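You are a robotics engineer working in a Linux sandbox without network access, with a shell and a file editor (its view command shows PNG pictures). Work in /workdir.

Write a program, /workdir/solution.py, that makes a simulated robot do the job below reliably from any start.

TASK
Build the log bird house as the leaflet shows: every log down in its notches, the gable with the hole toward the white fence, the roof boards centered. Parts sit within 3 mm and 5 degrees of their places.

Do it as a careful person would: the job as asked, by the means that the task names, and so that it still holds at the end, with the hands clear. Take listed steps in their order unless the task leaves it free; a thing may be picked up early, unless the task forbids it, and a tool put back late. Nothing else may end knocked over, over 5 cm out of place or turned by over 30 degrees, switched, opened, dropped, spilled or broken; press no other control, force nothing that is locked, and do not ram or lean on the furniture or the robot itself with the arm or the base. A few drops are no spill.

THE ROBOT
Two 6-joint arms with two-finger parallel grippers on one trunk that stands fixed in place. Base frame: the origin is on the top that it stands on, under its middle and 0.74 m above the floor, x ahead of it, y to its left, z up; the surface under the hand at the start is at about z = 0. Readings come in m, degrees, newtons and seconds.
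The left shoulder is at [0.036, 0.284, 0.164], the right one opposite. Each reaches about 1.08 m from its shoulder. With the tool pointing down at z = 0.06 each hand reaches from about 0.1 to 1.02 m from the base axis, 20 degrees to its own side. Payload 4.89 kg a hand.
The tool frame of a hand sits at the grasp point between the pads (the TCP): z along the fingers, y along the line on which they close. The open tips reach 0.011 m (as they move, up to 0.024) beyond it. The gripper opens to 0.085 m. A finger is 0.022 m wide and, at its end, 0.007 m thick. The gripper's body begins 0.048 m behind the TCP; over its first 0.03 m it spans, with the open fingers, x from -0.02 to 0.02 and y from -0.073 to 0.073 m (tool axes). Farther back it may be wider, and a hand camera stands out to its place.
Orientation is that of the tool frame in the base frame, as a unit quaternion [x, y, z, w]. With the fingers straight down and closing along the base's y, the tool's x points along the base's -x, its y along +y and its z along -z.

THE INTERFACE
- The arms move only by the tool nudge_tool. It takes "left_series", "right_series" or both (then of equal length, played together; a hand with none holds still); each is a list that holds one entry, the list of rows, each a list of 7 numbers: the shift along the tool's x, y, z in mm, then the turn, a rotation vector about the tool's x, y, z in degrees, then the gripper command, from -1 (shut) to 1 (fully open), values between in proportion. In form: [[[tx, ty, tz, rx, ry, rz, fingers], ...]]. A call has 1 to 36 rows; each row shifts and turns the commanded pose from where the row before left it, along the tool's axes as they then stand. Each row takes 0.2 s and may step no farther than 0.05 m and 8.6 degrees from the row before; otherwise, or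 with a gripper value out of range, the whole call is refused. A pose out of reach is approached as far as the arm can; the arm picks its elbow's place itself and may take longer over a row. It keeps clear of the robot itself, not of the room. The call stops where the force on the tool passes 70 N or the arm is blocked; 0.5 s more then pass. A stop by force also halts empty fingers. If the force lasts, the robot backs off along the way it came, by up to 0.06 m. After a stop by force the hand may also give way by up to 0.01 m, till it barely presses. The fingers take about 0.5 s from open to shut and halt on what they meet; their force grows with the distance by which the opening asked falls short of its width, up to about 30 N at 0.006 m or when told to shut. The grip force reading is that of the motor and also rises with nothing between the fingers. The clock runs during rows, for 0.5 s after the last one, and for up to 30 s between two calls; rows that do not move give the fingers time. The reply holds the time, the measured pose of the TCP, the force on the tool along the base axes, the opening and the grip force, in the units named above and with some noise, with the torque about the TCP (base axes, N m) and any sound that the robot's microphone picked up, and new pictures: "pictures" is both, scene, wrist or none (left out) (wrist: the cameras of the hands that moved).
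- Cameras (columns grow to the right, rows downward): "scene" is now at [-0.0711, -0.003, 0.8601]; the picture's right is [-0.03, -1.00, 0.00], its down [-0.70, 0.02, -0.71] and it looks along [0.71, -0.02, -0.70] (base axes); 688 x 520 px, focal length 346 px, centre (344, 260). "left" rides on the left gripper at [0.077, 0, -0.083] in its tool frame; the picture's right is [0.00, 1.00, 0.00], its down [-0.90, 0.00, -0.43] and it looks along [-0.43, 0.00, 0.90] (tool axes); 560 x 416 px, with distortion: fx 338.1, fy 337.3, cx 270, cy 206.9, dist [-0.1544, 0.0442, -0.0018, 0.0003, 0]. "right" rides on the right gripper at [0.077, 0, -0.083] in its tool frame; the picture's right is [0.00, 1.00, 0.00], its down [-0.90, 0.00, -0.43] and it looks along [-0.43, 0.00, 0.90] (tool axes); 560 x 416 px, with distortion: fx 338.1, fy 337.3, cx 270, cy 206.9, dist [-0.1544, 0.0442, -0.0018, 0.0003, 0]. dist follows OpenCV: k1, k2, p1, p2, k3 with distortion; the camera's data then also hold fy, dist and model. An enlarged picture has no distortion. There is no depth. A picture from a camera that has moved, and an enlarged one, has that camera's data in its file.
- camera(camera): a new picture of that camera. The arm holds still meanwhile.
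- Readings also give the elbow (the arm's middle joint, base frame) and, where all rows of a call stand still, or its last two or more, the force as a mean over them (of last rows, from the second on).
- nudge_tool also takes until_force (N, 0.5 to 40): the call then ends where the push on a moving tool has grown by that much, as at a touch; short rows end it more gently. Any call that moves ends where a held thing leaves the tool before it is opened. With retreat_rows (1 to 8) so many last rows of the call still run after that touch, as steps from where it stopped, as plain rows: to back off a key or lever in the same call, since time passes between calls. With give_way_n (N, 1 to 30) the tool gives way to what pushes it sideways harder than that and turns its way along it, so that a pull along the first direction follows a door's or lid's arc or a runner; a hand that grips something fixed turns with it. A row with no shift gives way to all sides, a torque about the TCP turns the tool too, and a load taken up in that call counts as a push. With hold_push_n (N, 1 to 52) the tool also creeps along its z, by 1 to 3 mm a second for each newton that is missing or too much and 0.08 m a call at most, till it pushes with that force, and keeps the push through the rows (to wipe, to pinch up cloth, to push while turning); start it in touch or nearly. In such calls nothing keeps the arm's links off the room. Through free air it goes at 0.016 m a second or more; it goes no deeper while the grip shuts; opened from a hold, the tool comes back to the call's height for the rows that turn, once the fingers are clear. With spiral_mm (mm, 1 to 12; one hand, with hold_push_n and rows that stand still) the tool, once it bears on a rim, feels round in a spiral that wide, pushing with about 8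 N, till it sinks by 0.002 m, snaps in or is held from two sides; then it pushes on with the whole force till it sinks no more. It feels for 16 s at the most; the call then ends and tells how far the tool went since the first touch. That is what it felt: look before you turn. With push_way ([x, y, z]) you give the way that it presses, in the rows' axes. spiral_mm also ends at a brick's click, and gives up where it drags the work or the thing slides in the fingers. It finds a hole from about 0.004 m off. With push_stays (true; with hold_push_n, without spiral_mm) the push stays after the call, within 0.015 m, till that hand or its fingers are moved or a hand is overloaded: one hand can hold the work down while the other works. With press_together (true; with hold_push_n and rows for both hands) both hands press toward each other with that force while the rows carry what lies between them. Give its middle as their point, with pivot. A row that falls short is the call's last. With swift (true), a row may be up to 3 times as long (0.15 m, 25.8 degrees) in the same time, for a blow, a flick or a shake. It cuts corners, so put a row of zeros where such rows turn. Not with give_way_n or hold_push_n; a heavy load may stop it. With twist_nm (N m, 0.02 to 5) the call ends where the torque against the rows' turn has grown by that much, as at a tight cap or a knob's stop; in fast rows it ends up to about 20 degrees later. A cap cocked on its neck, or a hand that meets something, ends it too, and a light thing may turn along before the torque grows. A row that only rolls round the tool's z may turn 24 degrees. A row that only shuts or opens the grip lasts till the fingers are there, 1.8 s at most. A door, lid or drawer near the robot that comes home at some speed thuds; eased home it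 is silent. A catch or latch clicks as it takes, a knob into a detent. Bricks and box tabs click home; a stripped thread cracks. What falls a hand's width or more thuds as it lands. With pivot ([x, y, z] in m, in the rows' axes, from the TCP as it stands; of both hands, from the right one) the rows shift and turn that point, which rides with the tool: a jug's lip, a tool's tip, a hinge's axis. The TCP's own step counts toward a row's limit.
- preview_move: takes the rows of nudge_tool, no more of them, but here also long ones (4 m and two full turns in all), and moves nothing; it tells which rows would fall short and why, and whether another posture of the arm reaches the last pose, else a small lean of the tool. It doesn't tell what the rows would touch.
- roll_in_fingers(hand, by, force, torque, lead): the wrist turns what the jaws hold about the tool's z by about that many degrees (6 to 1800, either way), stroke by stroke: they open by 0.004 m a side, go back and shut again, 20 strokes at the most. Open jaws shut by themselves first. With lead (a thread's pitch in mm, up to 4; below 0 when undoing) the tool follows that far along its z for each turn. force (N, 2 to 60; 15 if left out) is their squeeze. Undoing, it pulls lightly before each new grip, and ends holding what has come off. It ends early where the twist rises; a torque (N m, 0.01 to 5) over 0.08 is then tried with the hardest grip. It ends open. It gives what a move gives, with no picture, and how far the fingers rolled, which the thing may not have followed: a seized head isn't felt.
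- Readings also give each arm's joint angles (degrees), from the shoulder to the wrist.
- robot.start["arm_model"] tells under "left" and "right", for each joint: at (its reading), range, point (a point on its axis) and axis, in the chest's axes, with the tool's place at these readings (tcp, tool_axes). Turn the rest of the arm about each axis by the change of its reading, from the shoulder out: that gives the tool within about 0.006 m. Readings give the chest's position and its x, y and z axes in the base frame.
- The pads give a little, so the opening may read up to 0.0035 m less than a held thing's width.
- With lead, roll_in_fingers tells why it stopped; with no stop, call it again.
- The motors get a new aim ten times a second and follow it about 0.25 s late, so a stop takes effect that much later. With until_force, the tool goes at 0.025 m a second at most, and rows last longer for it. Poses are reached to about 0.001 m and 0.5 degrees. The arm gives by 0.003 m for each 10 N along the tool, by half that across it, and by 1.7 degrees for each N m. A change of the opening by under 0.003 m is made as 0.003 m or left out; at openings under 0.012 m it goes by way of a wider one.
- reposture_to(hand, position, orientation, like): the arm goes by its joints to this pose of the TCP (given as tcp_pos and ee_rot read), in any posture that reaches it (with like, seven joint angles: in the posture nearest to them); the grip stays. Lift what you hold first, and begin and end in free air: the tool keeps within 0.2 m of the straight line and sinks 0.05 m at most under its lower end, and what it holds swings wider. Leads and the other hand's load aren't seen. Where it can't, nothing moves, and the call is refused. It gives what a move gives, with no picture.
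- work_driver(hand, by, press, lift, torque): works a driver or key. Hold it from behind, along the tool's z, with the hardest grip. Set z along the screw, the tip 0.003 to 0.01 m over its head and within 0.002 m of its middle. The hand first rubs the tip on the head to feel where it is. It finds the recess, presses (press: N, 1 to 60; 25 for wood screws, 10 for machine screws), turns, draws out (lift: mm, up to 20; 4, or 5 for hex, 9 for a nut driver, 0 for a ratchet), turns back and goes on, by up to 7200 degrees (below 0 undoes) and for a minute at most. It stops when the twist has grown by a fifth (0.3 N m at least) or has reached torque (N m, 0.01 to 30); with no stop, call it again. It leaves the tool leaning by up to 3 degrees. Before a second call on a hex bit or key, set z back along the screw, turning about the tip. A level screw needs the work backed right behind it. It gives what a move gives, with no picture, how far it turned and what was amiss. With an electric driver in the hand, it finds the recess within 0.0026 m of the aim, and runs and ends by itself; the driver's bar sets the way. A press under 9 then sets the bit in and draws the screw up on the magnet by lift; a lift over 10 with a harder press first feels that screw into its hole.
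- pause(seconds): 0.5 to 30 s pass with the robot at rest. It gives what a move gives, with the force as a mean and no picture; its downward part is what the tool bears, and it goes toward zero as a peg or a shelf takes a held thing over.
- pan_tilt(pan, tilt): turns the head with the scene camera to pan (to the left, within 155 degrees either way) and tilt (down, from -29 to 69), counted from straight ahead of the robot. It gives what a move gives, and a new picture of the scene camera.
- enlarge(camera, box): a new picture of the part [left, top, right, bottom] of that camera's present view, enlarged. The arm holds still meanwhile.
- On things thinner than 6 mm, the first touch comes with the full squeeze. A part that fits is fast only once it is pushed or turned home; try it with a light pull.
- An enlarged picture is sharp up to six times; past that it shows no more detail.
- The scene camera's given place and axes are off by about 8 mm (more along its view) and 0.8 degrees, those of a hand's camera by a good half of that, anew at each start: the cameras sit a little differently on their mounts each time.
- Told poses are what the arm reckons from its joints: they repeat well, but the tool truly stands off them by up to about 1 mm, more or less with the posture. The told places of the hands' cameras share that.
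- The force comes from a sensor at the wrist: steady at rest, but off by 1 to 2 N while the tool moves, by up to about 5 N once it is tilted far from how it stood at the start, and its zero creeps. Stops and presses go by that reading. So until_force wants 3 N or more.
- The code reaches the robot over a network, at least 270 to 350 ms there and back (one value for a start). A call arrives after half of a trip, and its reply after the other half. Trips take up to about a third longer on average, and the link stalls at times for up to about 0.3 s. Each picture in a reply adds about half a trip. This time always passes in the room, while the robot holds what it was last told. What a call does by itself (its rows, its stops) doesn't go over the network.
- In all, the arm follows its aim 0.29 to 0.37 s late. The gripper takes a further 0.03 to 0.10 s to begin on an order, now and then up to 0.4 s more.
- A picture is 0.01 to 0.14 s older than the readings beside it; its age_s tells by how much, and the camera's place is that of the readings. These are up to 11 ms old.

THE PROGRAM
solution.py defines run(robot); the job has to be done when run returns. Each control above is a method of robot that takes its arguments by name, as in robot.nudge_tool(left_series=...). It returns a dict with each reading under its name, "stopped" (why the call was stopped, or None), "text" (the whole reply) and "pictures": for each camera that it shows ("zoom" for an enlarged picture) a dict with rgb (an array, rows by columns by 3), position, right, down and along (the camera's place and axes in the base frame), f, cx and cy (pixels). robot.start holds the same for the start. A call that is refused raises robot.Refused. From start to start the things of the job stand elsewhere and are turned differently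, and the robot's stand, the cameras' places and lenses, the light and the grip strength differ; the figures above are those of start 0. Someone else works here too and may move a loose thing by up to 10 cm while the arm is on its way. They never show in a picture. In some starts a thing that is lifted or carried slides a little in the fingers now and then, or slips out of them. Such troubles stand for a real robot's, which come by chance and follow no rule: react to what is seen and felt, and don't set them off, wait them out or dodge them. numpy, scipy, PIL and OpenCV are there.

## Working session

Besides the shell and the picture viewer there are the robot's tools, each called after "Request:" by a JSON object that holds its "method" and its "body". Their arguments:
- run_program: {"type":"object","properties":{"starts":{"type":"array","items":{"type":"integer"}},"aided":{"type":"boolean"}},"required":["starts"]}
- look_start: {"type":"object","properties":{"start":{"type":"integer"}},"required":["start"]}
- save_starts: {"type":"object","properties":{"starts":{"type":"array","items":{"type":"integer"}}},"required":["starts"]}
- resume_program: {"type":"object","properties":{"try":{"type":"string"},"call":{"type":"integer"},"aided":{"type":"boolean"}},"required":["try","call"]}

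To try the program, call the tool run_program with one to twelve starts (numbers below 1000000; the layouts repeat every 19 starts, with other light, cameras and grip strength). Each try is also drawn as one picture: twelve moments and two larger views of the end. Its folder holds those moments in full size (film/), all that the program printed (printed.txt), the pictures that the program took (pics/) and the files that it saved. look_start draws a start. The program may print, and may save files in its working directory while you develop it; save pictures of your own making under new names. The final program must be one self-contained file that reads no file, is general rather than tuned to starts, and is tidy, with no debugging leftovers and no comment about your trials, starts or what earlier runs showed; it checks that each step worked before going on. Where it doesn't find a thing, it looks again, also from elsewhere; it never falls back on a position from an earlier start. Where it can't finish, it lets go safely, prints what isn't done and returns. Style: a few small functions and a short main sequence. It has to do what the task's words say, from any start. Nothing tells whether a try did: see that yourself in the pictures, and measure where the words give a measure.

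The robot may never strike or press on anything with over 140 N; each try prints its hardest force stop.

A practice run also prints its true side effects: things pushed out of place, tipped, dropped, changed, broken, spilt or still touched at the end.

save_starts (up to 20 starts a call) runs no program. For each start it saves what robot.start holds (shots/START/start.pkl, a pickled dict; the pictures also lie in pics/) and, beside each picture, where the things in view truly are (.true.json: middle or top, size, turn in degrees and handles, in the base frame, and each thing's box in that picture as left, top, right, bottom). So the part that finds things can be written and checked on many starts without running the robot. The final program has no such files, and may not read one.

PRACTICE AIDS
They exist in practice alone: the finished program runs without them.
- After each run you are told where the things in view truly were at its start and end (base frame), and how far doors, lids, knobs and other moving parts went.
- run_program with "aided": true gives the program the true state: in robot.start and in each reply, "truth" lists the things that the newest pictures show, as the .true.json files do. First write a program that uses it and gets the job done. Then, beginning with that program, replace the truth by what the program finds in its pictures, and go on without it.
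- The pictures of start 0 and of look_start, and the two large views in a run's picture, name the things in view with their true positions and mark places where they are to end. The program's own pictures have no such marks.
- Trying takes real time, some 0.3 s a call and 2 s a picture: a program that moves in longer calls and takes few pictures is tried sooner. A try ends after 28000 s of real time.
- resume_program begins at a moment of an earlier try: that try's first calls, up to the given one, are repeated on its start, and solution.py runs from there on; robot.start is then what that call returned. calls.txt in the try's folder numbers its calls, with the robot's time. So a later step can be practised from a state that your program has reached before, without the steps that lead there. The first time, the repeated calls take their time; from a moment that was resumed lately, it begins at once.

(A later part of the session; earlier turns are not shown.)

Request:
{"method": "run_program", "body": {"starts": [21,24,25,26,46,28,29,31,32,34,35,36]}}

```text
start 21: the program ran to its end; ended at 1791 s after 636 calls; force stops 0; side effects: none; picture: runs/019_start21/film.png
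truly, at the start (base frame, m): bird house floor middle [0.839, 0.034, 0.022], turned -95.0 degrees; short log middle [0.719, -0.097, 0.011], turned -175.0 degrees; short log middle [0.711, -0.176, 0.011], turned -178.0 degrees; short log middle [0.652, -0.255, 0.011], turned 159.0 degrees; short log middle [0.649, 0.013, 0.011], turned 76.0 degrees; short log middle [0.643, -0.34, 0.011], turned -174.0 degrees; short log middle [0.621, -0.459, 0.011], turned -153.0 degrees; long log middle [0.919, -0.108, 0.011], turned 177.0 degrees; long log middle [0.913, -0.177, 0.011], turned 179.0 degrees; long log middle [0.899, -0.238, 0.011], turned 173.0 degrees; long log middle [0.868, -0.465, 0.011], turned -177.0 degrees; long log middle [0.921, -0.313, 0.011], turned -173.0 degrees; long log middle [0.931, -0.368, 0.011], turned 179.0 degrees; long log middle [0.905, 0.162, 0.011], turned -179.0 degrees; entrance gable middle [0.738, 0.444, 0.03], turned 70.0 degrees; plain gable middle [0.679, 0.192, 0.03], turned 85.0 degrees
truly, at the end (base frame, m): bird house floor middle [0.839, 0.034, 0.022], turned -95.0 degrees; short log middle [0.798, 0.038, 0.077], turned -95.0 degrees; short log middle [0.797, 0.038, 0.055], turned 85.0 degrees; short log middle [0.917, 0.027, 0.055], turned 85.0 degrees; short log middle [0.917, 0.027, 0.077], turned -95.0 degrees; short log middle [0.917, 0.027, 0.033], turned 85.0 degrees; short log middle [0.797, 0.038, 0.033], turned 85.0 degrees; long log middle [0.853, -0.012, 0.044], turned 174.0 degrees; long log middle [0.862, 0.077, 0.088], turned 175.0 degrees; long log middle [0.854, -0.012, 0.088], turned -5.0 degrees; long log middle [0.853, -0.012, 0.066], turned -5.0 degrees; long log middle [0.861, 0.078, 0.066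], turned 175.0 degrees; long log middle [0.858, 0.032, 0.146], turned 175.0 degrees; long log middle [0.861, 0.077, 0.044], turned 175.0 degrees; entrance gable middle [0.798, 0.037, 0.118], turned -95.0 degrees; plain gable middle [0.918, 0.027, 0.118], turned 85.0 degrees
Looking again: the right arm did not get through (stopped in row 5 (right hand): the held thing left the tool; the commanded pose is now the measured one).
Looking again: test drop.
Looking again: test drop.
Looking again: test drop.
The bird house is built.

start 24: the program ran to its end; ended at 2439 s after 884 calls; force stops 0; side effects: none; picture: runs/019_start24/film.png
truly, at the start (base frame, m): bird house floor middle [0.833, 0.03, 0.022], turned 90.0 degrees; short log middle [0.63, 0.196, 0.011], turned -79.0 degrees; short log middle [0.647, -0.04, 0.011], turned -57.0 degrees; short log middle [0.654, -0.198, 0.011], turned -115.0 degrees; short log middle [0.664, -0.478, 0.011], turned -174.0 degrees; short log middle [0.71, -0.337, 0.011], turned 177.0 degrees; short log middle [0.715, -0.38, 0.011], turned 179.0 degrees; long log middle [0.83, -0.171, 0.011], turned -178.0 degrees; long log middle [0.993, -0.065, 0.011], turned -102.0 degrees; long log middle [0.923, -0.227, 0.011], turned 178.0 degrees; long log middle [0.898, -0.3, 0.011], turned 178.0 degrees; long log middle [0.825, -0.48, 0.011], turned 131.0 degrees; long log middle [0.966, -0.445, 0.011], turned 65.0 degrees; long log middle [0.914, 0.17, 0.011], turned 177.0 degrees; entrance gable middle [0.757, 0.256, 0.03], turned 73.0 degrees; plain gable middle [0.693, 0.258, 0.03], turned 87.0 degrees
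truly, at the end (base frame, m): bird house floor middle [0.833, 0.03, 0.022], turned 90.0 degrees; short log middle [0.755, 0.03, 0.077], turned 90.0 degrees; short log middle [0.755, 0.03, 0.055], turned 90.0 degrees; short log middle [0.875, 0.03, 0.033], turned -90.0 degrees; short log middle [0.755, 0.03, 0.033], turned -90.0 degrees; short log middle [0.875, 0.029, 0.077], turned -90.0 degrees; short log middle [0.875, 0.029, 0.055], turned 90.0 degrees; long log middle [0.815, 0.074, 0.088], turned 0.0 degrees; long log middle [0.816, 0.074, 0.044], turned 180.0 degrees; long log middle [0.815, -0.015, 0.088], turned -180.0 degrees; long log middle [0.815, -0.015, 0.066], turned 180.0 degrees; long log middle [0.815, 0.029, 0.146], turned 0.0 degrees; long log middle [0.815, 0.074, 0.066], turned 0.0 degrees; long log middle [0.816, -0.016, 0.044], turned -180.0 degrees; entrance gable middle [0.875, 0.029, 0.118], turned 90.0 degrees; plain gable middle [0.755, 0.029, 0.118], turned -90.0 degrees
Looking again: test drop.
Looking again: test drop.
Looking again: the right hand missed its part.
Looking again: test drop.
Looking again: test drop.
Looking again: test drop.
Looking again: test drop.
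Looking again: the roof board is not where it was.
Looking again: the roof board is not where it was.
Looking again: the roof board is not where it was.
Looking again: the roof board is not where it was.
Looking again: the roof board is not where it was.
Looking again: the roof board is not where it was.
Looking again: the roof board is not where it was.
Looking again: the roof board is not where it was.
Looking again: the roof board is not where it was.
Looking again: the roof board is not where it was.
Looking again: the roof board is not where it was.
Looking again: the roof board is not where it was.
Stopped: too many tries have failed.
Not done: upper roof board.

start 25: the program crashed; ended at 1722 s after 579 calls; force stops 0; side effects: bell rack leaflet was pushed out of place; picture: runs/019_start25/film.png
truly, at the start (base frame, m): bird house floor middle [0.792, 0.009, 0.022], turned -88.0 degrees; short log middle [0.682, -0.116, 0.011], turned 176.0 degrees; short log middle [0.698, -0.179, 0.011], turned -180.0 degrees; short log middle [0.715, -0.232, 0.011], turned 179.0 degrees; short log middle [0.828, -0.28, 0.011], turned 7.0 degrees; short log middle [0.557, -0.238, 0.011], turned 98.0 degrees; short log middle [0.947, -0.508, 0.011], turned -140.0 degrees; long log middle [0.91, -0.118, 0.011], turned -179.0 degrees; long log middle [0.91, -0.168, 0.011], turned 179.0 degrees; long log middle [0.773, -0.425, 0.011], turned 101.0 degrees; long log middle [0.933, -0.215, 0.011], turned -5.0 degrees; long log middle [0.91, -0.327, 0.011], turned -179.0 degrees; long log middle [0.91, -0.38, 0.011], turned 179.0 degrees; long log middle [0.897, 0.16, 0.011], turned -168.0 degrees; entrance gable middle [0.608, 0.091, 0.03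], turned -73.0 degrees; plain gable middle [0.659, 0.25, 0.03], turned 155.0 degrees
truly, at the end (base frame, m): bird house floor middle [0.792, 0.009, 0.022], turned -88.0 degrees; short log middle [0.75, 0.008, 0.055], turned 92.0 degrees; short log middle [0.87, 0.011, 0.033], turned 91.0 degrees; short log middle [0.87, 0.011, 0.055], turned 92.0 degrees; short log middle [0.749, 0.007, 0.077], turned -88.0 degrees; short log middle [0.75, 0.008, 0.033], turned 91.0 degrees; short log middle [0.87, 0.011, 0.077], turned -88.0 degrees; long log middle [0.808, 0.054, 0.044], turned -178.0 degrees; long log middle [0.809, 0.054, 0.066], turned -179.0 degrees; long log middle [0.811, -0.035, 0.044], turned -178.0 degrees; long log middle [0.808, 0.054, 0.088], turned 2.0 degrees; long log middle [0.859, -0.123, 0.01], turned 168.0 degrees; long log middle [0.811, -0.036, 0.066], turned -178.0 degrees; long log middle [0.81, -0.036, 0.088], turned -178.0 degrees; entrance gable middle [0.776, 0.02, 0.108], turned -88.0 degrees; plain gable middle [0.659, 0.25, 0.03], turned 155.0 degrees
Looking again: test drop.
Looking again: the short log is not seen in the fingers as it should be.
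Looking again: the short log in layer 1 does not sit in its place.
Looking again: the short log in layer 2 does not sit in its place.
Looking again: test drop.
Looking again: test drop.
Looking again: the short log in layer 3 does not sit in its place.
Looking again: test drop.
Looking again: test drop.
Traceback (most recent call last):
  File "solution.py", line 1873, in run
    _run(ROBOT)
    ~~~~^^^^^^^
  File "solution.py", line 1774, in run
    stage(bench)
    ~~~~~^^^^^^^
  File "solution.py", line 1757, in build
    persist(bench, fill, recover)
    ~~~~~~~^^^^^^^^^^^^^^^^^^^^^^
  File "solution.py", line 1744, in persist
    remedy(bench)
    ~~~~~~^^^^^^^
  File "solution.py", line 1728, in recover
    bench.take_stock(spots + empty_hands(bench))
    ~~~~~~~~~~~~~~~~^^^^^^^^^^^^^^^^^^^^^^^^^^^^
  File "solution.py", line 1228, in take_stock
    self.search(spot)
    ~~~~~~~~~~~^^^^^^
  File "solution.py", line 1197, in search
    fit = find_stray(views, kind, spot, self.bodies() + self.rail)
  File "solution.py", line 1000, in find_stray
    fits = [fit_part(views, kind, guess, (10, 5, 5, 8, 4, 4), known) for guess in guesses]
                                                                                  ^^^^^^^
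  File "solution.py", line 984, in stray_guesses
    tint = np.mean([tints(view.colours(view.project(apply_each(poses, kind.spine[::2])).transpose(1, 0, 2)))[kind.tint] for view in views], (0, 1))
                          ~~~~~~~~~~~~^^^^^^^^^^^^^^^^^^^^^^^^^^^^^^^^^^^^^^^^^^^^^^^^^^^^^^^^^^^^^^^^^^^^^
  File "solution.py", line 252, in colours
    return cv2.remap(self.rgb, pixels.astype(np.float32), None, cv2.INTER_LINEAR, borderMode=cv2.BORDER_REPLICATE)
           ~~~~~~~~~^^^^^^^^^^^^^^^^^^^^^^^^^^^^^^^^^^^^^^^^^^^^^^^^^^^^^^^^^^^^^^^^^^^^^^^^^^^^^^^^^^^^^^^^^^^^^^
cv2.error: OpenCV(4.12.0) /io/opencv/modules/imgproc/src/imgwarp.cpp:1713: error: (-215:Assertion failed) dst.cols < SHRT_MAX && dst.rows < SHRT_MAX && src.cols < SHRT_MAX && src.rows < SHRT_MAX in function 'remap'

start 26: the program ran to its end; ended at 2329 s after 828 calls; force stops 0; side effects: none; picture: runs/019_start26/film.png
truly, at the start (base frame, m): bird house floor middle [0.804, 0.044, 0.022], turned 90.0 degrees; short log middle [0.489, -0.241, 0.011], turned 22.0 degrees; short log middle [0.682, -0.142, 0.011], turned 160.0 degrees; short log middle [0.677, -0.245, 0.011], turned 163.0 degrees; short log middle [0.691, -0.502, 0.011], turned 29.0 degrees; short log middle [0.919, -0.507, 0.011], turned 153.0 degrees; short log middle [0.676, -0.35, 0.011], turned -145.0 degrees; long log middle [0.901, -0.086, 0.011], turned 177.0 degrees; long log middle [0.911, -0.149, 0.011], turned -174.0 degrees; long log middle [0.912, -0.215, 0.011], turned 175.0 degrees; long log middle [0.894, -0.279, 0.011], turned 175.0 degrees; long log middle [0.902, -0.335, 0.011], turned 177.0 degrees; long log middle [0.926, -0.389, 0.011], turned -171.0 degrees; long log middle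 [0.903, 0.169, 0.011], turned 177.0 degrees; entrance gable middle [0.707, 0.305, 0.03], turned -107.0 degrees; plain gable middle [0.616, 0.228, 0.03], turned -101.0 degrees
truly, at the end (base frame, m): bird house floor middle [0.804, 0.044, 0.022], turned 90.0 degrees; short log middle [0.727, 0.042, 0.055], turned 91.0 degrees; short log middle [0.727, 0.043, 0.033], turned 90.0 degrees; short log middle [0.847, 0.043, 0.077], turned 91.0 degrees; short log middle [0.847, 0.044, 0.033], turned -90.0 degrees; short log middle [0.727, 0.042, 0.077], turned -89.0 degrees; short log middle [0.847, 0.043, 0.055], turned 90.0 degrees; long log middle [0.787, 0.088, 0.044], turned -180.0 degrees; long log middle [0.787, 0.088, 0.088], turned -180.0 degrees; long log middle [0.787, -0.002, 0.044], turned -180.0 degrees; long log middle [0.787, 0.088, 0.066], turned 1.0 degrees; long log middle [0.788, -0.002, 0.088], turned -180.0 degrees; long log middle [0.787, -0.003, 0.066], turned -179.0 degrees; long log middle [0.788, 0.043, 0.146], turned -180.0 degrees; entrance gable middle [0.847, 0.044, 0.118], turned -89.0 degrees; plain gable middle [0.727, 0.043, 0.118], turned -90.0 degrees
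Looking again: test drop.
Looking again: the right hand missed its part.
Looking again: test drop.
Looking again: test drop.
Looking again: test drop.
Looking again: the gable is not seen in the fingers as it should be.
Looking again: test drop.
Looking again: test drop.
Looking again: the roof board is not where it was.
Looking again: the roof board is not where it was.
Looking again: the roof board is not where it was.
Looking again: the roof board is not where it was.
Looking again: the roof board is not where it was.
Looking again: the roof board is not where it was.
Looking again: the roof board is not where it was.
Looking again: the roof board is not where it was.
Looking again: the roof board is not where it was.
Looking again: the roof board is not where it was.
Looking again: the roof board is not where it was.
Looking again: the roof board is not where it was.
Stopped: too many tries have failed.
Not done: upper roof board.

start 46: the simulator could not run this start; take another

start 28: the program crashed; ended at 2108 s after 701 calls; force stops 0; side effects: bell rack leaflet was pushed out of place; bh back is still touched; picture: runs/019_start28/film.png
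truly, at the start (base frame, m): bird house floor middle [0.87, -0.022, 0.022], turned 85.0 degrees; short log middle [0.674, -0.178, 0.011], turned -178.0 degrees; short log middle [0.732, -0.224, 0.011], turned -175.0 degrees; short log middle [0.694, -0.271, 0.011], turned 178.0 degrees; short log middle [0.496, -0.356, 0.011], turned 62.0 degrees; short log middle [0.636, -0.379, 0.011], turned -168.0 degrees; short log middle [0.813, -0.517, 0.011], turned -29.0 degrees; long log middle [0.896, -0.167, 0.011], turned -174.0 degrees; long log middle [0.916, -0.226, 0.011], turned 177.0 degrees; long log middle [0.917, -0.268, 0.011], turned 179.0 degrees; long log middle [0.848, -0.327, 0.011], turned 172.0 degrees; long log middle [0.91, -0.377, 0.011], turned -179.0 degrees; long log middle [0.929, -0.537, 0.011], turned -80.0 degrees; long log middle [0.826, 0.118, 0.011], turned 170.0 degrees; entrance gable middle [0.685, 0.017, 0.03], turned 72.0 degrees; plain gable middle [0.615, 0.165, 0.03], turned -91.0 degrees
truly, at the end (base frame, m): bird house floor middle [0.87, -0.022, 0.022], turned 85.0 degrees; short log middle [0.793, -0.015, 0.033], turned -95.0 degrees; short log middle [0.793, -0.016, 0.055], turned -94.0 degrees; short log middle [0.913, -0.025, 0.055], turned 85.0 degrees; short log middle [0.793, -0.016, 0.077], turned 86.0 degrees; short log middle [0.913, -0.026, 0.033], turned 85.0 degrees; short log middle [0.913, -0.025, 0.077], turned 86.0 degrees; long log middle [0.85, -0.065, 0.044], turned 175.0 degrees; long log middle [0.855, 0.024, 0.088], turned 176.0 degrees; long log middle [0.917, -0.268, 0.011], turned 179.0 degrees; long log middle [0.857, 0.024, 0.044], turned -5.0 degrees; long log middle [0.856, 0.024, 0.066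], turned -4.0 degrees; long log middle [0.85, -0.066, 0.066], turned -4.0 degrees; long log middle [0.851, -0.066, 0.088], turned -4.0 degrees; entrance gable middle [0.664, -0.001, 0.01], turned 86.0 degrees; plain gable middle [0.792, -0.054, 0.232], turned 90.0 degrees
Looking again: test drop.
Looking again: test drop.
Looking again: test drop.
Looking again: test drop.
Looking again: the left hand missed its part.
Looking again: the left hand missed its part.
Looking again: the left hand missed its part.
Looking again: the left hand missed its part.
Looking again: test drop.
Looking again: test drop.
Looking again: test drop.
Traceback (most recent call last):
  File "solution.py", line 1873, in run
    _run(ROBOT)
    ~~~~^^^^^^^
  File "solution.py", line 1774, in run
    stage(bench)
    ~~~~~^^^^^^^
  File "solution.py", line 1757, in build
    persist(bench, fill, recover)
    ~~~~~~~^^^^^^^^^^^^^^^^^^^^^^
  File "solution.py", line 1744, in persist
    remedy(bench)
    ~~~~~~^^^^^^^
  File "solution.py", line 1728, in recover
    bench.take_stock(spots + empty_hands(bench))
    ~~~~~~~~~~~~~~~~^^^^^^^^^^^^^^^^^^^^^^^^^^^^
  File "solution.py", line 1228, in take_stock
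    self.search(spot)
    ~~~~~~~~~~~^^^^^^
  File "solution.py", line 1197, in search
    fit = find_stray(views, kind, spot, self.bodies() + self.rail)
  File "solution.py", line 1000, in find_stray
    fits = [fit_part(views, kind, guess, (10, 5, 5, 8, 4, 4), known) for guess in guesses]
                                                                                  ^^^^^^^
  File "solution.py", line 984, in stray_guesses
    tint = np.mean([tints(view.colours(view.project(apply_each(poses, kind.spine[::2])).transpose(1, 0, 2)))[kind.tint] for view in views], (0, 1))
                          ~~~~~~~~~~~~^^^^^^^^^^^^^^^^^^^^^^^^^^^^^^^^^^^^^^^^^^^^^^^^^^^^^^^^^^^^^^^^^^^^^
  File "solution.py", line 252, in colours
    return cv2.remap(self.rgb, pixels.astype(np.float32), None, cv2.INTER_LINEAR, borderMode=cv2.BORDER_REPLICATE)
           ~~~~~~~~~^^^^^^^^^^^^^^^^^^^^^^^^^^^^^^^^^^^^^^^^^^^^^^^^^^^^^^^^^^^^^^^^^^^^^^^^^^^^^^^^^^^^^^^^^^^^^^
cv2.error: OpenCV(4.12.0) /io/opencv/modules/imgproc/src/imgwarp.cpp:1713: error: (-215:Assertion failed) dst.cols < SHRT_MAX && dst.rows < SHRT_MAX && src.cols < SHRT_MAX && src.rows < SHRT_MAX in function 'remap'

start 29: the program ran to its end; ended at 2542 s after 917 calls; force stops 0; side effects: none; picture: runs/019_start29/film.png
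truly, at the start (base frame, m): bird house floor middle [0.717, -0.076, 0.022], turned 85.0 degrees; short log middle [0.728, -0.217, 0.011], turned 170.0 degrees; short log middle [0.702, -0.269, 0.011], turned 177.0 degrees; short log middle [0.715, -0.321, 0.011], turned 179.0 degrees; short log middle [0.718, -0.361, 0.011], turned 178.0 degrees; short log middle [0.598, -0.396, 0.011], turned -91.0 degrees; long log middle [0.996, -0.12, 0.011], turned -111.0 degrees; long log middle [0.903, -0.279, 0.011], turned 179.0 degrees; long log middle [0.907, -0.328, 0.011], turned -5.0 degrees; long log middle [0.918, -0.374, 0.011], turned -178.0 degrees; long log middle [0.864, -0.421, 0.011], turned 1.0 degrees; long log middle [0.897, -0.01, 0.011], turned -107.0 degrees; entrance gable middle [0.638, 0.14, 0.03], turned 120.0 degrees; plain gable middle [0.656, 0.299, 0.03], turned -142.0 degrees; green roof board middle [0.934, 0.126, 0.005], turned 89.0 degrees; green roof board middle [0.916, 0.198, 0.005], turned 99.0 degrees
truly, at the end (base frame, m): bird house floor middle [0.718, -0.075, 0.022], turned 85.0 degrees; short log middle [0.641, -0.068, 0.033], turned -95.0 degrees; short log middle [0.761, -0.077, 0.055], turned -95.0 degrees; short log middle [0.641, -0.067, 0.055], turned -95.0 degrees; short log middle [0.761, -0.076, 0.077], turned -95.0 degrees; short log middle [0.641, -0.066, 0.077], turned 85.0 degrees; short log middle [0.76, -0.078, 0.033], turned -95.0 degrees; long log middle [0.701, -0.069, 0.146], turned 175.0 degrees; long log middle [0.705, -0.026, 0.066], turned 175.0 degrees; long log middle [0.697, -0.117, 0.044], turned -5.0 degrees; long log middle [0.698, -0.115, 0.088], turned 175.0 degrees; long log middle [0.704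, -0.025, 0.088], turned -5.0 degrees; long log middle [0.698, -0.116, 0.066], turned -5.0 degrees; long log middle [0.704, -0.028, 0.044], turned -5.0 degrees; entrance gable middle [0.761, -0.074, 0.118], turned -95.0 degrees; plain gable middle [0.642, -0.065, 0.118], turned -95.0 degrees
Looking again: test drop.
Looking again: the right hand missed its part.
Looking again: test drop.
Looking again: test drop.
Looking again: the roof board is not where it was.
Looking again: test drop.
Looking again: the right hand missed its part.
Looking again: the roof board is not where it was.
Looking again: the part slipped out of the left hand.
Looking again: the lower roof board does not sit in its place.
Looking again: test drop.
Looking again: the roof board is not where it was.
Looking again: the roof board is not where it was.
Looking again: the roof board is not where it was.
Looking again: the roof board is not where it was.
Looking again: the roof board is not where it was.
Looking again: the roof board is not where it was.
Looking again: the roof board is not where it was.
Looking again: the roof board is not where it was.
Looking again: the roof board is not where it was.
Looking again: the roof board is not where it was.
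Looking again: the roof board is not where it was.
Looking again: the roof board is not where it was.
Stopped: too many tries have failed.
Not done: upper roof board.

start 31: the program ran to its end; ended at 625 s after 194 calls; force stops 0; side effects: none; picture: runs/019_start31/film.png
truly, at the start (base frame, m): bird house floor middle [0.802, 0.004, 0.022], turned 89.0 degrees; short log middle [0.699, -0.124, 0.011], turned -174.0 degrees; short log middle [0.691, -0.176, 0.011], turned 179.0 degrees; short log middle [0.667, -0.225, 0.011], turned 175.0 degrees; short log middle [0.709, -0.285, 0.011], turned 180.0 degrees; short log middle [0.715, -0.327, 0.011], turned -179.0 degrees; short log middle [0.622, -0.424, 0.011], turned 121.0 degrees; long log middle [0.93, -0.222, 0.011], turned 174.0 degrees; long log middle [0.956, 0.025, 0.011], turned 90.0 degrees; long log middle [0.911, -0.136, 0.011], turned 173.0 degrees; long log middle [0.898, -0.28, 0.011], turned 179.0 degrees; long log middle [0.896, -0.332, 0.011], turned -176.0 degrees; long log middle [0.874, -0.476, 0.011], turned 163.0 degrees; long log middle [0.615, 0.068, 0.011], turned 75.0 degrees; entrance gable middle [0.75, 0.213, 0.03], turned 102.0 degrees; plain gable middle [0.63, 0.272, 0.03], turned -75.0 degrees
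truly, at the end (base frame, m): bird house floor middle [0.802, 0.004, 0.022], turned 89.0 degrees; short log middle [0.469, 0.341, 0.01], turned 5.0 degrees; short log middle [0.691, -0.176, 0.011], turned 179.0 degrees; short log middle [0.667, -0.225, 0.011], turned 175.0 degrees; short log middle [0.709, -0.285, 0.011], turned 180.0 degrees; short log middle [0.715, -0.327, 0.011], turned -179.0 degrees; short log middle [0.622, -0.424, 0.011], turned 121.0 degrees; long log middle [0.93, -0.222, 0.011], turned 174.0 degrees; long log middle [0.956, 0.025, 0.011], turned 90.0 degrees; long log middle [0.911, -0.136, 0.011], turned 173.0 degrees; long log middle [0.898, -0.28, 0.011], turned 179.0 degrees; long log middle [0.896, -0.332, 0.011], turned -176.0 degrees; long log middle [0.874, -0.476, 0.011], turned 163.0 degrees; long log middle [0.615, 0.068, 0.011], turned 75.0 degrees; entrance gable middle [0.75, 0.213, 0.03], turned 102.0 degrees; plain gable middle [0.63, 0.272, 0.03], turned -75.0 degrees
Looking again: test drop.
Looking again: there is no free spot for the short log.
Looking again: there is no free spot for the short log.
Looking again: there is no free spot for the short log.
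Looking again: there is no free spot for the short log.
Looking again: there is no free spot for the short log.
Looking again: there is no free spot for the short log.
Looking again: there is no free spot for the short log.
Looking again: there is no free spot for the short log.
Looking again: there is no free spot for the short log.
Looking again: there is no free spot for the short log.
Looking again: there is no free spot for the short log.
Stopped: too many tries have failed.
Stopped: there is no free spot for the short log.
Not done: short log in layer 1, short log in layer 1, long log in layer 1, long log in layer 1, short log in layer 2, short log in layer 2, long log in layer 2, long log in layer 2, short log in layer

start 32: the program crashed; ended at 1201 s after 423 calls; force stops 0; side effects: bell rack leaflet was pushed out of place; bh front is still touched; picture: runs/019_start32/film.png
truly, at the start (base frame, m): bird house floor middle [0.825, 0.013, 0.022], turned 92.0 degrees; short log middle [0.702, -0.119, 0.011], turned 178.0 degrees; short log middle [0.727, -0.303, 0.011], turned 25.0 degrees; short log middle [0.715, -0.221, 0.011], turned 179.0 degrees; short log middle [0.843, -0.45, 0.011], turned -19.0 degrees; short log middle [0.57, -0.271, 0.011], turned -104.0 degrees; short log middle [0.561, -0.401, 0.011], turned 178.0 degrees; long log middle [0.921, -0.12, 0.011], turned 174.0 degrees; long log middle [0.912, -0.167, 0.011], turned 179.0 degrees; long log middle [0.899, -0.223, 0.011], turned 176.0 degrees; long log middle [0.908, -0.281, 0.011], turned 179.0 degrees; long log middle [0.927, -0.33, 0.011], turned -180.0 degrees; long log middle [0.868, -0.378, 0.011], turned -178.0 degrees; long log middle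 [0.658, 0.033, 0.011], turned -94.0 degrees; entrance gable middle [0.637, 0.322, 0.03], turned -81.0 degrees; plain gable middle [0.896, 0.235, 0.03], turned 1.0 degrees
truly, at the end (base frame, m): bird house floor middle [0.825, 0.013, 0.022], turned 92.0 degrees; short log middle [0.748, 0.011, 0.055], turned -88.0 degrees; short log middle [0.868, 0.014, 0.033], turned 92.0 degrees; short log middle [0.748, 0.01, 0.033], turned 92.0 degrees; short log middle [0.868, 0.014, 0.055], turned -89.0 degrees; short log middle [0.748, 0.011, 0.077], turned -88.0 degrees; short log middle [0.868, 0.014, 0.077], turned 92.0 degrees; long log middle [0.806, 0.057, 0.044], turned -178.0 degrees; long log middle [0.912, -0.167, 0.011], turned 179.0 degrees; long log middle [0.809, -0.033, 0.088], turned -178.0 degrees; long log middle [0.807, 0.057, 0.066], turned -178.0 degrees; long log middle [0.807, 0.058, 0.088], turned -178.0 degrees; long log middle [0.809, -0.033, 0.066], turned -178.0 degrees; long log middle [0.809, -0.032, 0.044], turned -178.0 degrees; entrance gable middle [0.872, -0.082, 0.202], turned -108.0 degrees; plain gable middle [0.896, 0.235, 0.03], turned 1.0 degrees
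Looking again: test drop.
Looking again: the right hand missed its part.
Looking again: test drop.
Looking again: test drop.
Looking again: test drop.
Traceback (most recent call last):
  File "solution.py", line 1873, in run
    _run(ROBOT)
    ~~~~^^^^^^^
  File "solution.py", line 1774, in run
    stage(bench)
    ~~~~~^^^^^^^
  File "solution.py", line 1757, in build
    persist(bench, fill, recover)
    ~~~~~~~^^^^^^^^^^^^^^^^^^^^^^
  File "solution.py", line 1744, in persist
    remedy(bench)
    ~~~~~~^^^^^^^
  File "solution.py", line 1728, in recover
    bench.take_stock(spots + empty_hands(bench))
    ~~~~~~~~~~~~~~~~^^^^^^^^^^^^^^^^^^^^^^^^^^^^
  File "solution.py", line 1228, in take_stock
    self.search(spot)
    ~~~~~~~~~~~^^^^^^
  File "solution.py", line 1197, in search
    fit = find_stray(views, kind, spot, self.bodies() + self.rail)
  File "solution.py", line 1000, in find_stray
    fits = [fit_part(views, kind, guess, (10, 5, 5, 8, 4, 4), known) for guess in guesses]
                                                                                  ^^^^^^^
  File "solution.py", line 984, in stray_guesses
    tint = np.mean([tints(view.colours(view.project(apply_each(poses, kind.spine[::2])).transpose(1, 0, 2)))[kind.tint] for view in views], (0, 1))
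                          ~~~~~~~~~~~~^^^^^^^^^^^^^^^^^^^^^^^^^^^^^^^^^^^^^^^^^^^^^^^^^^^^^^^^^^^^^^^^^^^^^
  File "solution.py", line 252, in colours
    return cv2.remap(self.rgb, pixels.astype(np.float32), None, cv2.INTER_LINEAR, borderMode=cv2.BORDER_REPLICATE)
           ~~~~~~~~~^^^^^^^^^^^^^^^^^^^^^^^^^^^^^^^^^^^^^^^^^^^^^^^^^^^^^^^^^^^^^^^^^^^^^^^^^^^^^^^^^^^^^^^^^^^^^^
cv2.error: OpenCV(4.12.0) /io/opencv/modules/imgproc/src/imgwarp.cpp:1713: error: (-215:Assertion failed) dst.cols < SHRT_MAX && dst.rows < SHRT_MAX && src.cols < SHRT_MAX && src.rows < SHRT_MAX in function 'remap'

start 34: the program crashed; ended at 703 s after 205 calls; force stops 0; side effects: none; picture: runs/019_start34/film.png
truly, at the start (base frame, m): bird house floor middle [0.863, 0.027, 0.022], turned 84.0 degrees; short log middle [0.7, -0.112, 0.011], turned -172.0 degrees; short log middle [0.706, -0.16, 0.011], turned -177.0 degrees; short log middle [0.659, -0.219, 0.011], turned 2.0 degrees; short log middle [0.715, -0.27, 0.011], turned -177.0 degrees; short log middle [0.666, -0.327, 0.011], turned 173.0 degrees; short log middle [0.678, -0.405, 0.011], turned 177.0 degrees; long log middle [0.903, -0.12, 0.011], turned -176.0 degrees; long log middle [0.91, -0.168, 0.011], turned 179.0 degrees; long log middle [0.904, -0.249, 0.011], turned -8.0 degrees; long log middle [0.863, -0.457, 0.011], turned 13.0 degrees; long log middle [0.915, -0.318, 0.011], turned -171.0 degrees; long log middle [0.909, -0.388, 0.011], turned 173.0 degrees; long log middle [0.924, 0.173, 0.011], turned -177.0 degrees; entrance gable middle [0.655, 0.402, 0.03], turned 169.0 degrees; plain gable middle [0.74, 0.248, 0.03], turned 111.0 degrees
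truly, at the end (base frame, m): bird house floor middle [0.863, 0.027, 0.022], turned 84.0 degrees; short log middle [0.7, -0.112, 0.011], turned -173.0 degrees; short log middle [0.706, -0.16, 0.011], turned -177.0 degrees; short log middle [0.659, -0.219, 0.011], turned 2.0 degrees; short log middle [0.905, 0.023, 0.033], turned 84.0 degrees; short log middle [0.786, 0.035, 0.033], turned 84.0 degrees; short log middle [0.775, -0.081, 0.011], turned 171.0 degrees; long log middle [0.903, -0.12, 0.011], turned -176.0 degrees; long log middle [0.91, -0.168, 0.011], turned 179.0 degrees; long log middle [0.904, -0.249, 0.011], turned -8.0 degrees; long log middle [0.863, -0.457, 0.011], turned 13.0 degrees; long log middle [0.915, -0.318, 0.011], turned -171.0 degrees; long log middle [0.909, -0.388, 0.011], turned 173.0 degrees; long log middle [0.924, 0.173, 0.011], turned -177.0 degrees; entrance gable middle [0.655, 0.402, 0.03], turned 169.0 degrees; plain gable middle [0.74, 0.248, 0.03], turned 111.0 degrees
Looking again: test drop.
Looking again: the short log in layer 1 does not sit in its place.
Traceback (most recent call last):
  File "solution.py", line 1873, in run
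    _run(ROBOT)
    ~~~~^^^^^^^
  File "solution.py", line 1774, in run
    stage(bench)
    ~~~~~^^^^^^^
  File "solution.py", line 1757, in build
    persist(bench, fill, recover)
    ~~~~~~~^^^^^^^^^^^^^^^^^^^^^^
  File "solution.py", line 1744, in persist
    remedy(bench)
    ~~~~~~^^^^^^^
  File "solution.py", line 1728, in recover
    bench.take_stock(spots + empty_hands(bench))
    ~~~~~~~~~~~~~~~~^^^^^^^^^^^^^^^^^^^^^^^^^^^^
  File "solution.py", line 1228, in take_stock
    self.search(spot)
    ~~~~~~~~~~~^^^^^^
  File "solution.py", line 1197, in search
    fit = find_stray(views, kind, spot, self.bodies() + self.rail)
  File "solution.py", line 1001, in find_stray
    print('      fits', [(round(fit.support), round(float(fit.match), 2)) for fit in fits])  #D
                          ~~~~~^^^^^^^^^^^^^
OverflowError: cannot convert float infinity to integer

start 35: the program ran to its end; ended at 2057 s after 735 calls; force stops 0; side effects: none; picture: runs/019_start35/film.png
truly, at the start (base frame, m): bird house floor middle [0.804, 0.037, 0.022], turned 89.0 degrees; short log middle [0.656, -0.092, 0.011], turned 177.0 degrees; short log middle [0.701, -0.221, 0.011], turned 12.0 degrees; short log middle [0.628, 0.027, 0.011], turned -108.0 degrees; short log middle [0.647, -0.159, 0.011], turned -174.0 degrees; short log middle [0.715, -0.286, 0.011], turned 176.0 degrees; short log middle [0.713, -0.357, 0.011], turned 170.0 degrees; long log middle [0.904, -0.11, 0.011], turned -168.0 degrees; long log middle [0.928, -0.17, 0.011], turned 179.0 degrees; long log middle [0.896, -0.247, 0.011], turned 15.0 degrees; long log middle [0.719, -0.457, 0.011], turned 24.0 degrees; long log middle [0.908, -0.318, 0.011], turned -175.0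 degrees; long log middle [0.93, -0.449, 0.011], turned -42.0 degrees; long log middle [0.613, 0.29, 0.011], turned -94.0 degrees; entrance gable middle [0.73, 0.248, 0.03], turned -85.0 degrees; plain gable middle [0.664, 0.268, 0.03], turned 92.0 degrees
truly, at the end (base frame, m): bird house floor middle [0.804, 0.037, 0.022], turned 89.0 degrees; short log middle [0.727, 0.039, 0.033], turned 89.0 degrees; short log middle [0.847, 0.036, 0.077], turned 89.0 degrees; short log middle [0.847, 0.036, 0.033], turned -91.0 degrees; short log middle [0.727, 0.038, 0.055], turned 89.0 degrees; short log middle [0.847, 0.036, 0.055], turned 89.0 degrees; short log middle [0.727, 0.038, 0.077], turned -91.0 degrees; long log middle [0.788, 0.082, 0.044], turned 179.0 degrees; long log middle [0.786, -0.008, 0.088], turned 179.0 degrees; long log middle [0.787, 0.082, 0.066], turned -1.0 degrees; long log middle [0.786, -0.008, 0.044], turned -1.0 degrees; long log middle [0.787, 0.082, 0.088], turned -1.0 degrees; long log middle [0.786, -0.008, 0.066], turned -1.0 degrees; long log middle [0.612, 0.298, 0.011], turned -95.0 degrees; entrance gable middle [0.617, 0.177, 0.01], turned 1.0 degrees; plain gable middle [0.727, 0.039, 0.118], turned -90.0 degrees
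Looking again: the part slipped out of the right hand.
Looking again: test drop.
Looking again: test drop.
Looking again: test drop.
Looking again: the right arm did not get through (stopped in row 13 (right hand): the held thing left the tool; the commanded pose is now the measured one).
Looking again: the right hand missed its part.
Looking again: test drop.
Stopped: too many tries have failed.
Not done: gable with the hole, ridge log, lower roof board, lower roof board, upper roof board, upper roof board.

start 36: the program crashed; ended at 1494 s after 522 calls; force stops 0; side effects: bell rack leaflet was pushed out of place; bh back is still touched; picture: runs/019_start36/film.png
truly, at the start (base frame, m): bird house floor middle [0.833, 0.03, 0.022], turned 90.0 degrees; short log middle [0.69, -0.109, 0.011], turned 173.0 degrees; short log middle [0.676, -0.164, 0.011], turned -179.0 degrees; short log middle [0.711, -0.211, 0.011], turned -172.0 degrees; short log middle [0.608, -0.286, 0.011], turned -22.0 degrees; short log middle [0.776, -0.493, 0.011], turned -145.0 degrees; short log middle [0.602, -0.413, 0.011], turned 52.0 degrees; long log middle [0.929, -0.114, 0.011], turned -178.0 degrees; long log middle [0.929, -0.164, 0.011], turned -180.0 degrees; long log middle [0.933, -0.224, 0.011], turned -177.0 degrees; long log middle [0.881, -0.272, 0.011], turned 175.0 degrees; long log middle [0.908, -0.336, 0.011], turned 177.0 degrees; long log middle [0.895, -0.381, 0.011], turned 179.0 degrees; long log middle [0.868, 0.164, 0.011], turned -171.0 degrees; entrance gable middle [0.747, 0.374, 0.03], turned -160.0 degrees; plain gable middle [0.632, 0.139, 0.03], turned 61.0 degrees
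truly, at the end (base frame, m): bird house floor middle [0.833, 0.031, 0.022], turned 90.0 degrees; short log middle [0.758, 0.034, 0.077], turned 90.0 degrees; short log middle [0.757, 0.033, 0.055], turned -90.0 degrees; short log middle [0.877, 0.032, 0.055], turned 90.0 degrees; short log middle [0.878, 0.033, 0.077], turned 90.0 degrees; short log middle [0.876, 0.031, 0.033], turned -90.0 degrees; short log middle [0.756, 0.031, 0.033], turned -90.0 degrees; long log middle [0.817, -0.013, 0.044], turned 180.0 degrees; long log middle [0.929, -0.164, 0.011], turned -180.0 degrees; long log middle [0.818, 0.08, 0.091], turned 178.0 degrees; long log middle [0.818, -0.012, 0.066], turned 180.0 degrees; long log middle [0.827, -0.013, 0.093], turned 180.0 degrees; long log middle [0.818, 0.078, 0.066], turned 0.0 degrees; long log middle [0.817, 0.077, 0.044], turned 0.0 degrees; entrance gable middle [0.747, 0.374, 0.03], turned -160.0 degrees; plain gable middle [0.478, 0.28, 0.458], turned 0.0 degrees
Looking again: test drop.
Looking again: test drop.
Looking again: the left hand missed its part.
Looking again: the left hand missed its part.
Looking again: test drop.
Looking again: test drop.
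Looking again: test drop.
Traceback (most recent call last):
  File "solution.py", line 1873, in run
    _run(ROBOT)
    ~~~~^^^^^^^
  File "solution.py", line 1774, in run
    stage(bench)
    ~~~~~^^^^^^^
  File "solution.py", line 1757, in build
    persist(bench, fill, recover)
    ~~~~~~~^^^^^^^^^^^^^^^^^^^^^^
  File "solution.py", line 1744, in persist
    remedy(bench)
    ~~~~~~^^^^^^^
  File "solution.py", line 1728, in recover
    bench.take_stock(spots + empty_hands(bench))
    ~~~~~~~~~~~~~~~~^^^^^^^^^^^^^^^^^^^^^^^^^^^^
  File "solution.py", line 1228, in take_stock
    self.search(spot)
    ~~~~~~~~~~~^^^^^^
  File "solution.py", line 1197, in search
    fit = find_stray(views, kind, spot, self.bodies() + self.rail)
  File "solution.py", line 1000, in find_stray
    fits = [fit_part(views, kind, guess, (10, 5, 5, 8, 4, 4), known) for guess in guesses]
                                                                                  ^^^^^^^
  File "solution.py", line 984, in stray_guesses
    tint = np.mean([tints(view.colours(view.project(apply_each(poses, kind.spine[::2])).transpose(1, 0, 2)))[kind.tint] for view in views], (0, 1))
                          ~~~~~~~~~~~~^^^^^^^^^^^^^^^^^^^^^^^^^^^^^^^^^^^^^^^^^^^^^^^^^^^^^^^^^^^^^^^^^^^^^
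  File "solution.py", line 252, in colours
    return cv2.remap(self.rgb, pixels.astype(np.float32), None, cv2.INTER_LINEAR, borderMode=cv2.BORDER_REPLICATE)
           ~~~~~~~~~^^^^^^^^^^^^^^^^^^^^^^^^^^^^^^^^^^^^^^^^^^^^^^^^^^^^^^^^^^^^^^^^^^^^^^^^^^^^^^^^^^^^^^^^^^^^^^
cv2.error: OpenCV(4.12.0) /io/opencv/modules/imgproc/src/imgwarp.cpp:1713: error: (-215:Assertion failed) dst.cols < SHRT_MAX && dst.rows < SHRT_MAX && src.cols < SHRT_MAX && src.rows < SHRT_MAX in function 'remap'
```

```bash
cd /workdir
for r in runs/019_*; do echo "== $r"; grep -n "DROP\|^stray\|^Looking" $r/out.txt | grep -v "test drop" | cut -c1-135 | awk '{k=$0; sub(/^[0-9]+:/,"",k); k=substr(k,1,30); if (c[k]++<2 || k ~ /DROP/) print}' | head -22; done
```

```text
== runs/019_start21
117:Looking again: the right arm did not get through (stopped in row 5 (right hand): the held thing left the tool; the commanded pose i
171:  DROP short log row 16 of 18 [781.08  21.95 135.39] call 293
188:stray short log [0.8  0.04 0.12] 3 0.81 [796.57  24.68  81.46  -1.74  -1.74  84.8 ]
340:  DROP roof board row 19 of 21 [838.09 -27.71 163.59] call 515
357:stray roof board [ 0.81 -0.05  0.16] 3 0.93 [837.29 -28.32 116.07  -2.38 -59.56 164.74]
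395:  DROP roof board row 16 of 17 [847.82 -11.26 179.32] call 572
== runs/019_start24
44:stray long log [ 0.62 -0.08  0.01] 3 0.46 [620.4  -95.37  24.14  12.64  14.03  89.02]
133:  DROP short log row 6 of 17 [ 762.72 -196.75  125.26] call 241
188:  DROP short log row 8 of 17 [ 733.59 -139.98  114.05] call 315
199:Looking again: the right hand missed its part.
253:  DROP long log row 10 of 29 [ 765.   -103.67  178.61] call 410
271:stray long log [ 0.75 -0.09  0.22] 3 0.84 [ 782.45 -111.26   23.08   10.83   -4.11   36.88]
273:stray roof board [ 0.75 -0.09  0.22] 3
301:  DROP gable row 10 of 13 [726.62  54.08 172.83] call 484
362:  DROP roof board row 6 of 9 [830.29 187.48 120.08] call 571
406:  DROP roof board row 5 of 8 [850.55 151.25 135.88] call 647
432:Looking again: the roof board is not where it was.
442:Looking again: the roof board is not where it was.
== runs/019_start25
28:  DROP short log row 29 of 41 [696.31 -49.59 142.96] call 76
46:stray short log [ 0.7  -0.05  0.17] 3 0.78 [718.7  -94.91  30.03   9.54 -14.21  89.1 ]
70:Looking again: the short log is not seen in the fingers as it should be.
108:Looking again: the short log in layer 1 does not sit in its place.
124:stray short log [ 0.87 -0.01  0.08] 3 0.61 [870.52  10.54  33.28  -0.17  -0.65  91.37]
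204:stray short log [0.87 0.01 0.1 ] 3 0.64 [870.5   10.11  55.86   4.93   4.89  91.54]
226:  DROP long log row 5 of 9 [ 853.88 -160.5    85.88] call 334
251:  DROP short log row 6 of 18 [ 774.64 -168.2   130.05] call 375
306:stray short log [0.87 0.   0.12] 3 0.64 [870.35   8.45  79.44  -0.58   1.14  91.83]
346:  DROP long log row 15 of 27 [654.95 222.73 336.98] call 511
377:  DROP gable row 6 of 9 [741.47  11.58 149.95] call 562
== runs/019_start26
91:  DROP short log row 12 of 13 [727.26  44.68 102.95] call 163
108:stray short log [0.73 0.04 0.1 ] 3 0.73 [728.47  45.94  59.87  -2.    -1.82  90.14]
164:Looking again: the right hand missed its part.
188:  DROP short log row 6 of 20 [ 858.65 -334.68   97.72] call 276
222:  DROP short log row 13 of 15 [828.84  28.19 135.08] call 328
239:stray short log [0.85 0.04 0.12] 3 0.82 [823.77  20.98  87.43  -2.05  -1.88  98.48]
291:  DROP gable row 3 of 10 [653.1  166.82  96.21] call 402
324:Looking again: the gable is not seen in the fingers as it should be.
388:  DROP roof board row 25 of 52 [834.66 228.84 158.69] call 557
414:  DROP roof board row 6 of 10 [824.32 202.04 132.01] call 597
440:Looking again: the roof board is not where it was.
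456:stray roof board [0.75 0.19 0.1 ] 3 0.82 [822.77 192.13   6.84  16.72   0.82   1.47]
464:Looking again: the roof board is not where it was.
480:stray roof board [0.75 0.19 0.11] 3 0.69 [822.34 192.5    4.44  -1.34   0.2    1.5 ]
514:stray roof board [0.76 0.2  0.1 ] 3 0.84 [822.59 192.09   6.62  15.09   0.35   1.45]
548:stray roof board [0.76 0.2  0.1 ] 3 0.69 [826.56 192.23   8.09  16.19   0.1    1.58]
572:stray roof board [0.76 0.19 0.11] 3 0.74 [817.41 192.17   7.84  17.4    0.14   1.56]
== runs/019_start28
89:  DROP long log row 27 of 28 [852.63  20.78  79.15] call 194
106:stray long log [0.85 0.02 0.09] 3 0.68 [854.07  20.21  49.15   0.02   0.67 174.72]
128:  DROP short log row 8 of 19 [ 803.77 -283.2    98.29] call 236
187:  DROP long log row 27 of 28 [853.64  20.94 100.95] call 312
204:stray long log [0.86 0.02 0.11] 3 0.69 [858.18  23.45  68.67   0.83  24.83 172.12]
231:  DROP short log row 26 of 37 [715.53  18.53 194.  ] call 363
259:Looking again: the left hand missed its part.
268:Looking again: the left hand missed its part.
302:  DROP short log row 9 of 14 [847.66  14.23 195.8 ] call 531
319:stray short log [0.87 0.04 0.18] 3 0.87 [831.3   20.12  87.57  11.43 -14.49  84.35]
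387:  DROP gable row 6 of 13 [691.37  12.29 163.32] call 656
399:  DROP gable row 26 of 28 [777.87 -29.17 144.3 ] call 683
== runs/019_start29
72:  DROP long log row 15 of 18 [708.02 -29.97 111.43] call 140
89:stray long log [ 0.71 -0.03  0.11] 3 0.71 [703.71 -30.2   43.51  -0.17   0.86 175.35]
155:Looking again: the right hand missed its part.
254:  DROP gable row 15 of 24 [ 591.98 -199.23  335.87] call 350
301:  DROP roof board row 3 of 9 [817.06 196.57  88.26] call 419
318:stray roof board [0.74 0.13 0.13] 3 0.84 [823.05 197.29  13.67  -2.72  -5.09  11.07]
323:stray roof board [ 0.7  -0.08  0.  ] 3
338:stray roof board [0.68 0.14 0.  ] 3 0.63 [823.27 193.55  20.33  -3.94  -5.15   8.34]
358:Looking again: the roof board is not where it was.
371:  DROP roof board row 22 of 23 [ 691.63 -143.14  150.13] call 559
388:stray roof board [ 0.68 -0.16  0.16] 3 0.83 [ 689.6  -154.29  114.45   -1.43  -42.49  170.2 ]
396:Looking again: the right hand missed its part.
404:Looking again: the roof board is not where it was.
414:Looking again: the part slipped out of the left hand.
430:stray roof board [0.86 0.4  0.09] 3 0.72 [885.92 412.7    4.83  -5.57  -1.06  22.93]
447:Looking again: the lower roof board does not sit in its place.
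463:stray roof board [ 0.68 -0.16  0.16] 3 0.93 [ 695.9  -131.28  115.41   -2.38  -59.32  165.15]
472:  DROP roof board row 2 of 9 [902.7  105.1   82.92] call 671
== runs/019_start31
29:  DROP short log row 16 of 18 [711.85  -8.26  93.42] call 74
46:stray short log [0.72 0.   0.08] 3 0.74 [722.42  -4.25  39.15  -1.62  -1.81  89.  ]
58:Looking again: there is no free spot for the short log.
60:Looking again: there is no free spot for the short log.
== runs/019_start32
27:  DROP short log row 8 of 17 [703.93 -56.17 132.95] call 82
57:Looking again: the right hand missed its part.
66:  DROP short log row 6 of 12 [ 767.04 -139.61   66.57] call 148
169:  DROP long log row 5 of 10 [ 869.14 -180.23   84.84] call 297
254:  DROP gable row 14 of 15 [859.59  23.17 117.62] call 405
== runs/019_start34
42:  DROP short log row 11 of 20 [722.17 -96.85 133.67] call 92
48:stray roof board [ 0.74 -0.07  0.17] 3
82:Looking again: the short log in layer 1 does not sit in its place.
== runs/019_start35
28:Looking again: the part slipped out of the right hand.
88:  DROP long log row 18 of 25 [773.31 -93.84 105.38] call 191
122:  DROP short log row 8 of 16 [680.09  21.94 154.66] call 244
139:stray short log [0.69 0.07 0.19] 3 0.80 [682.78  42.36  41.63  26.87 -13.95  61.34]
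161:  DROP short log row 18 of 19 [841.45  30.96  92.69] call 286
178:stray short log [0.85 0.03 0.1 ] 3 0.77 [846.01  28.23  60.75  -2.24  -1.67  88.9 ]
200:Looking again: the right arm did not get through (stopped in row 13 (right hand): the held thing left the tool; the commanded pose 
239:Looking again: the right hand missed its part.
354:  DROP gable row 19 of 27 [718.63 123.39 257.64] call 566
== runs/019_start36
42:  DROP short log row 8 of 17 [753.4 -91.  131.1] call 92
71:  DROP long log row 3 of 9 [847.25  92.44  90.79] call 156
88:stray long log [0.83 0.02 0.12] 3 0.76 [850.97  97.12  53.91  -1.08  -3.08  13.38]
133:Looking again: the left hand missed its part.
202:Looking again: the left hand missed its part.
211:  DROP short log row 23 of 41 [701.85  -7.5  132.93] call 353
226:  DROP short log row 12 of 16 [853.34  28.7  142.06] call 387
243:stray short log [ 0.88 -0.01  0.16] 3 0.78 [852.7   29.44  82.58  -2.41  -3.11  94.73]
323:  DROP gable row 8 of 9 [756.02  30.6  136.6 ] call 505
```

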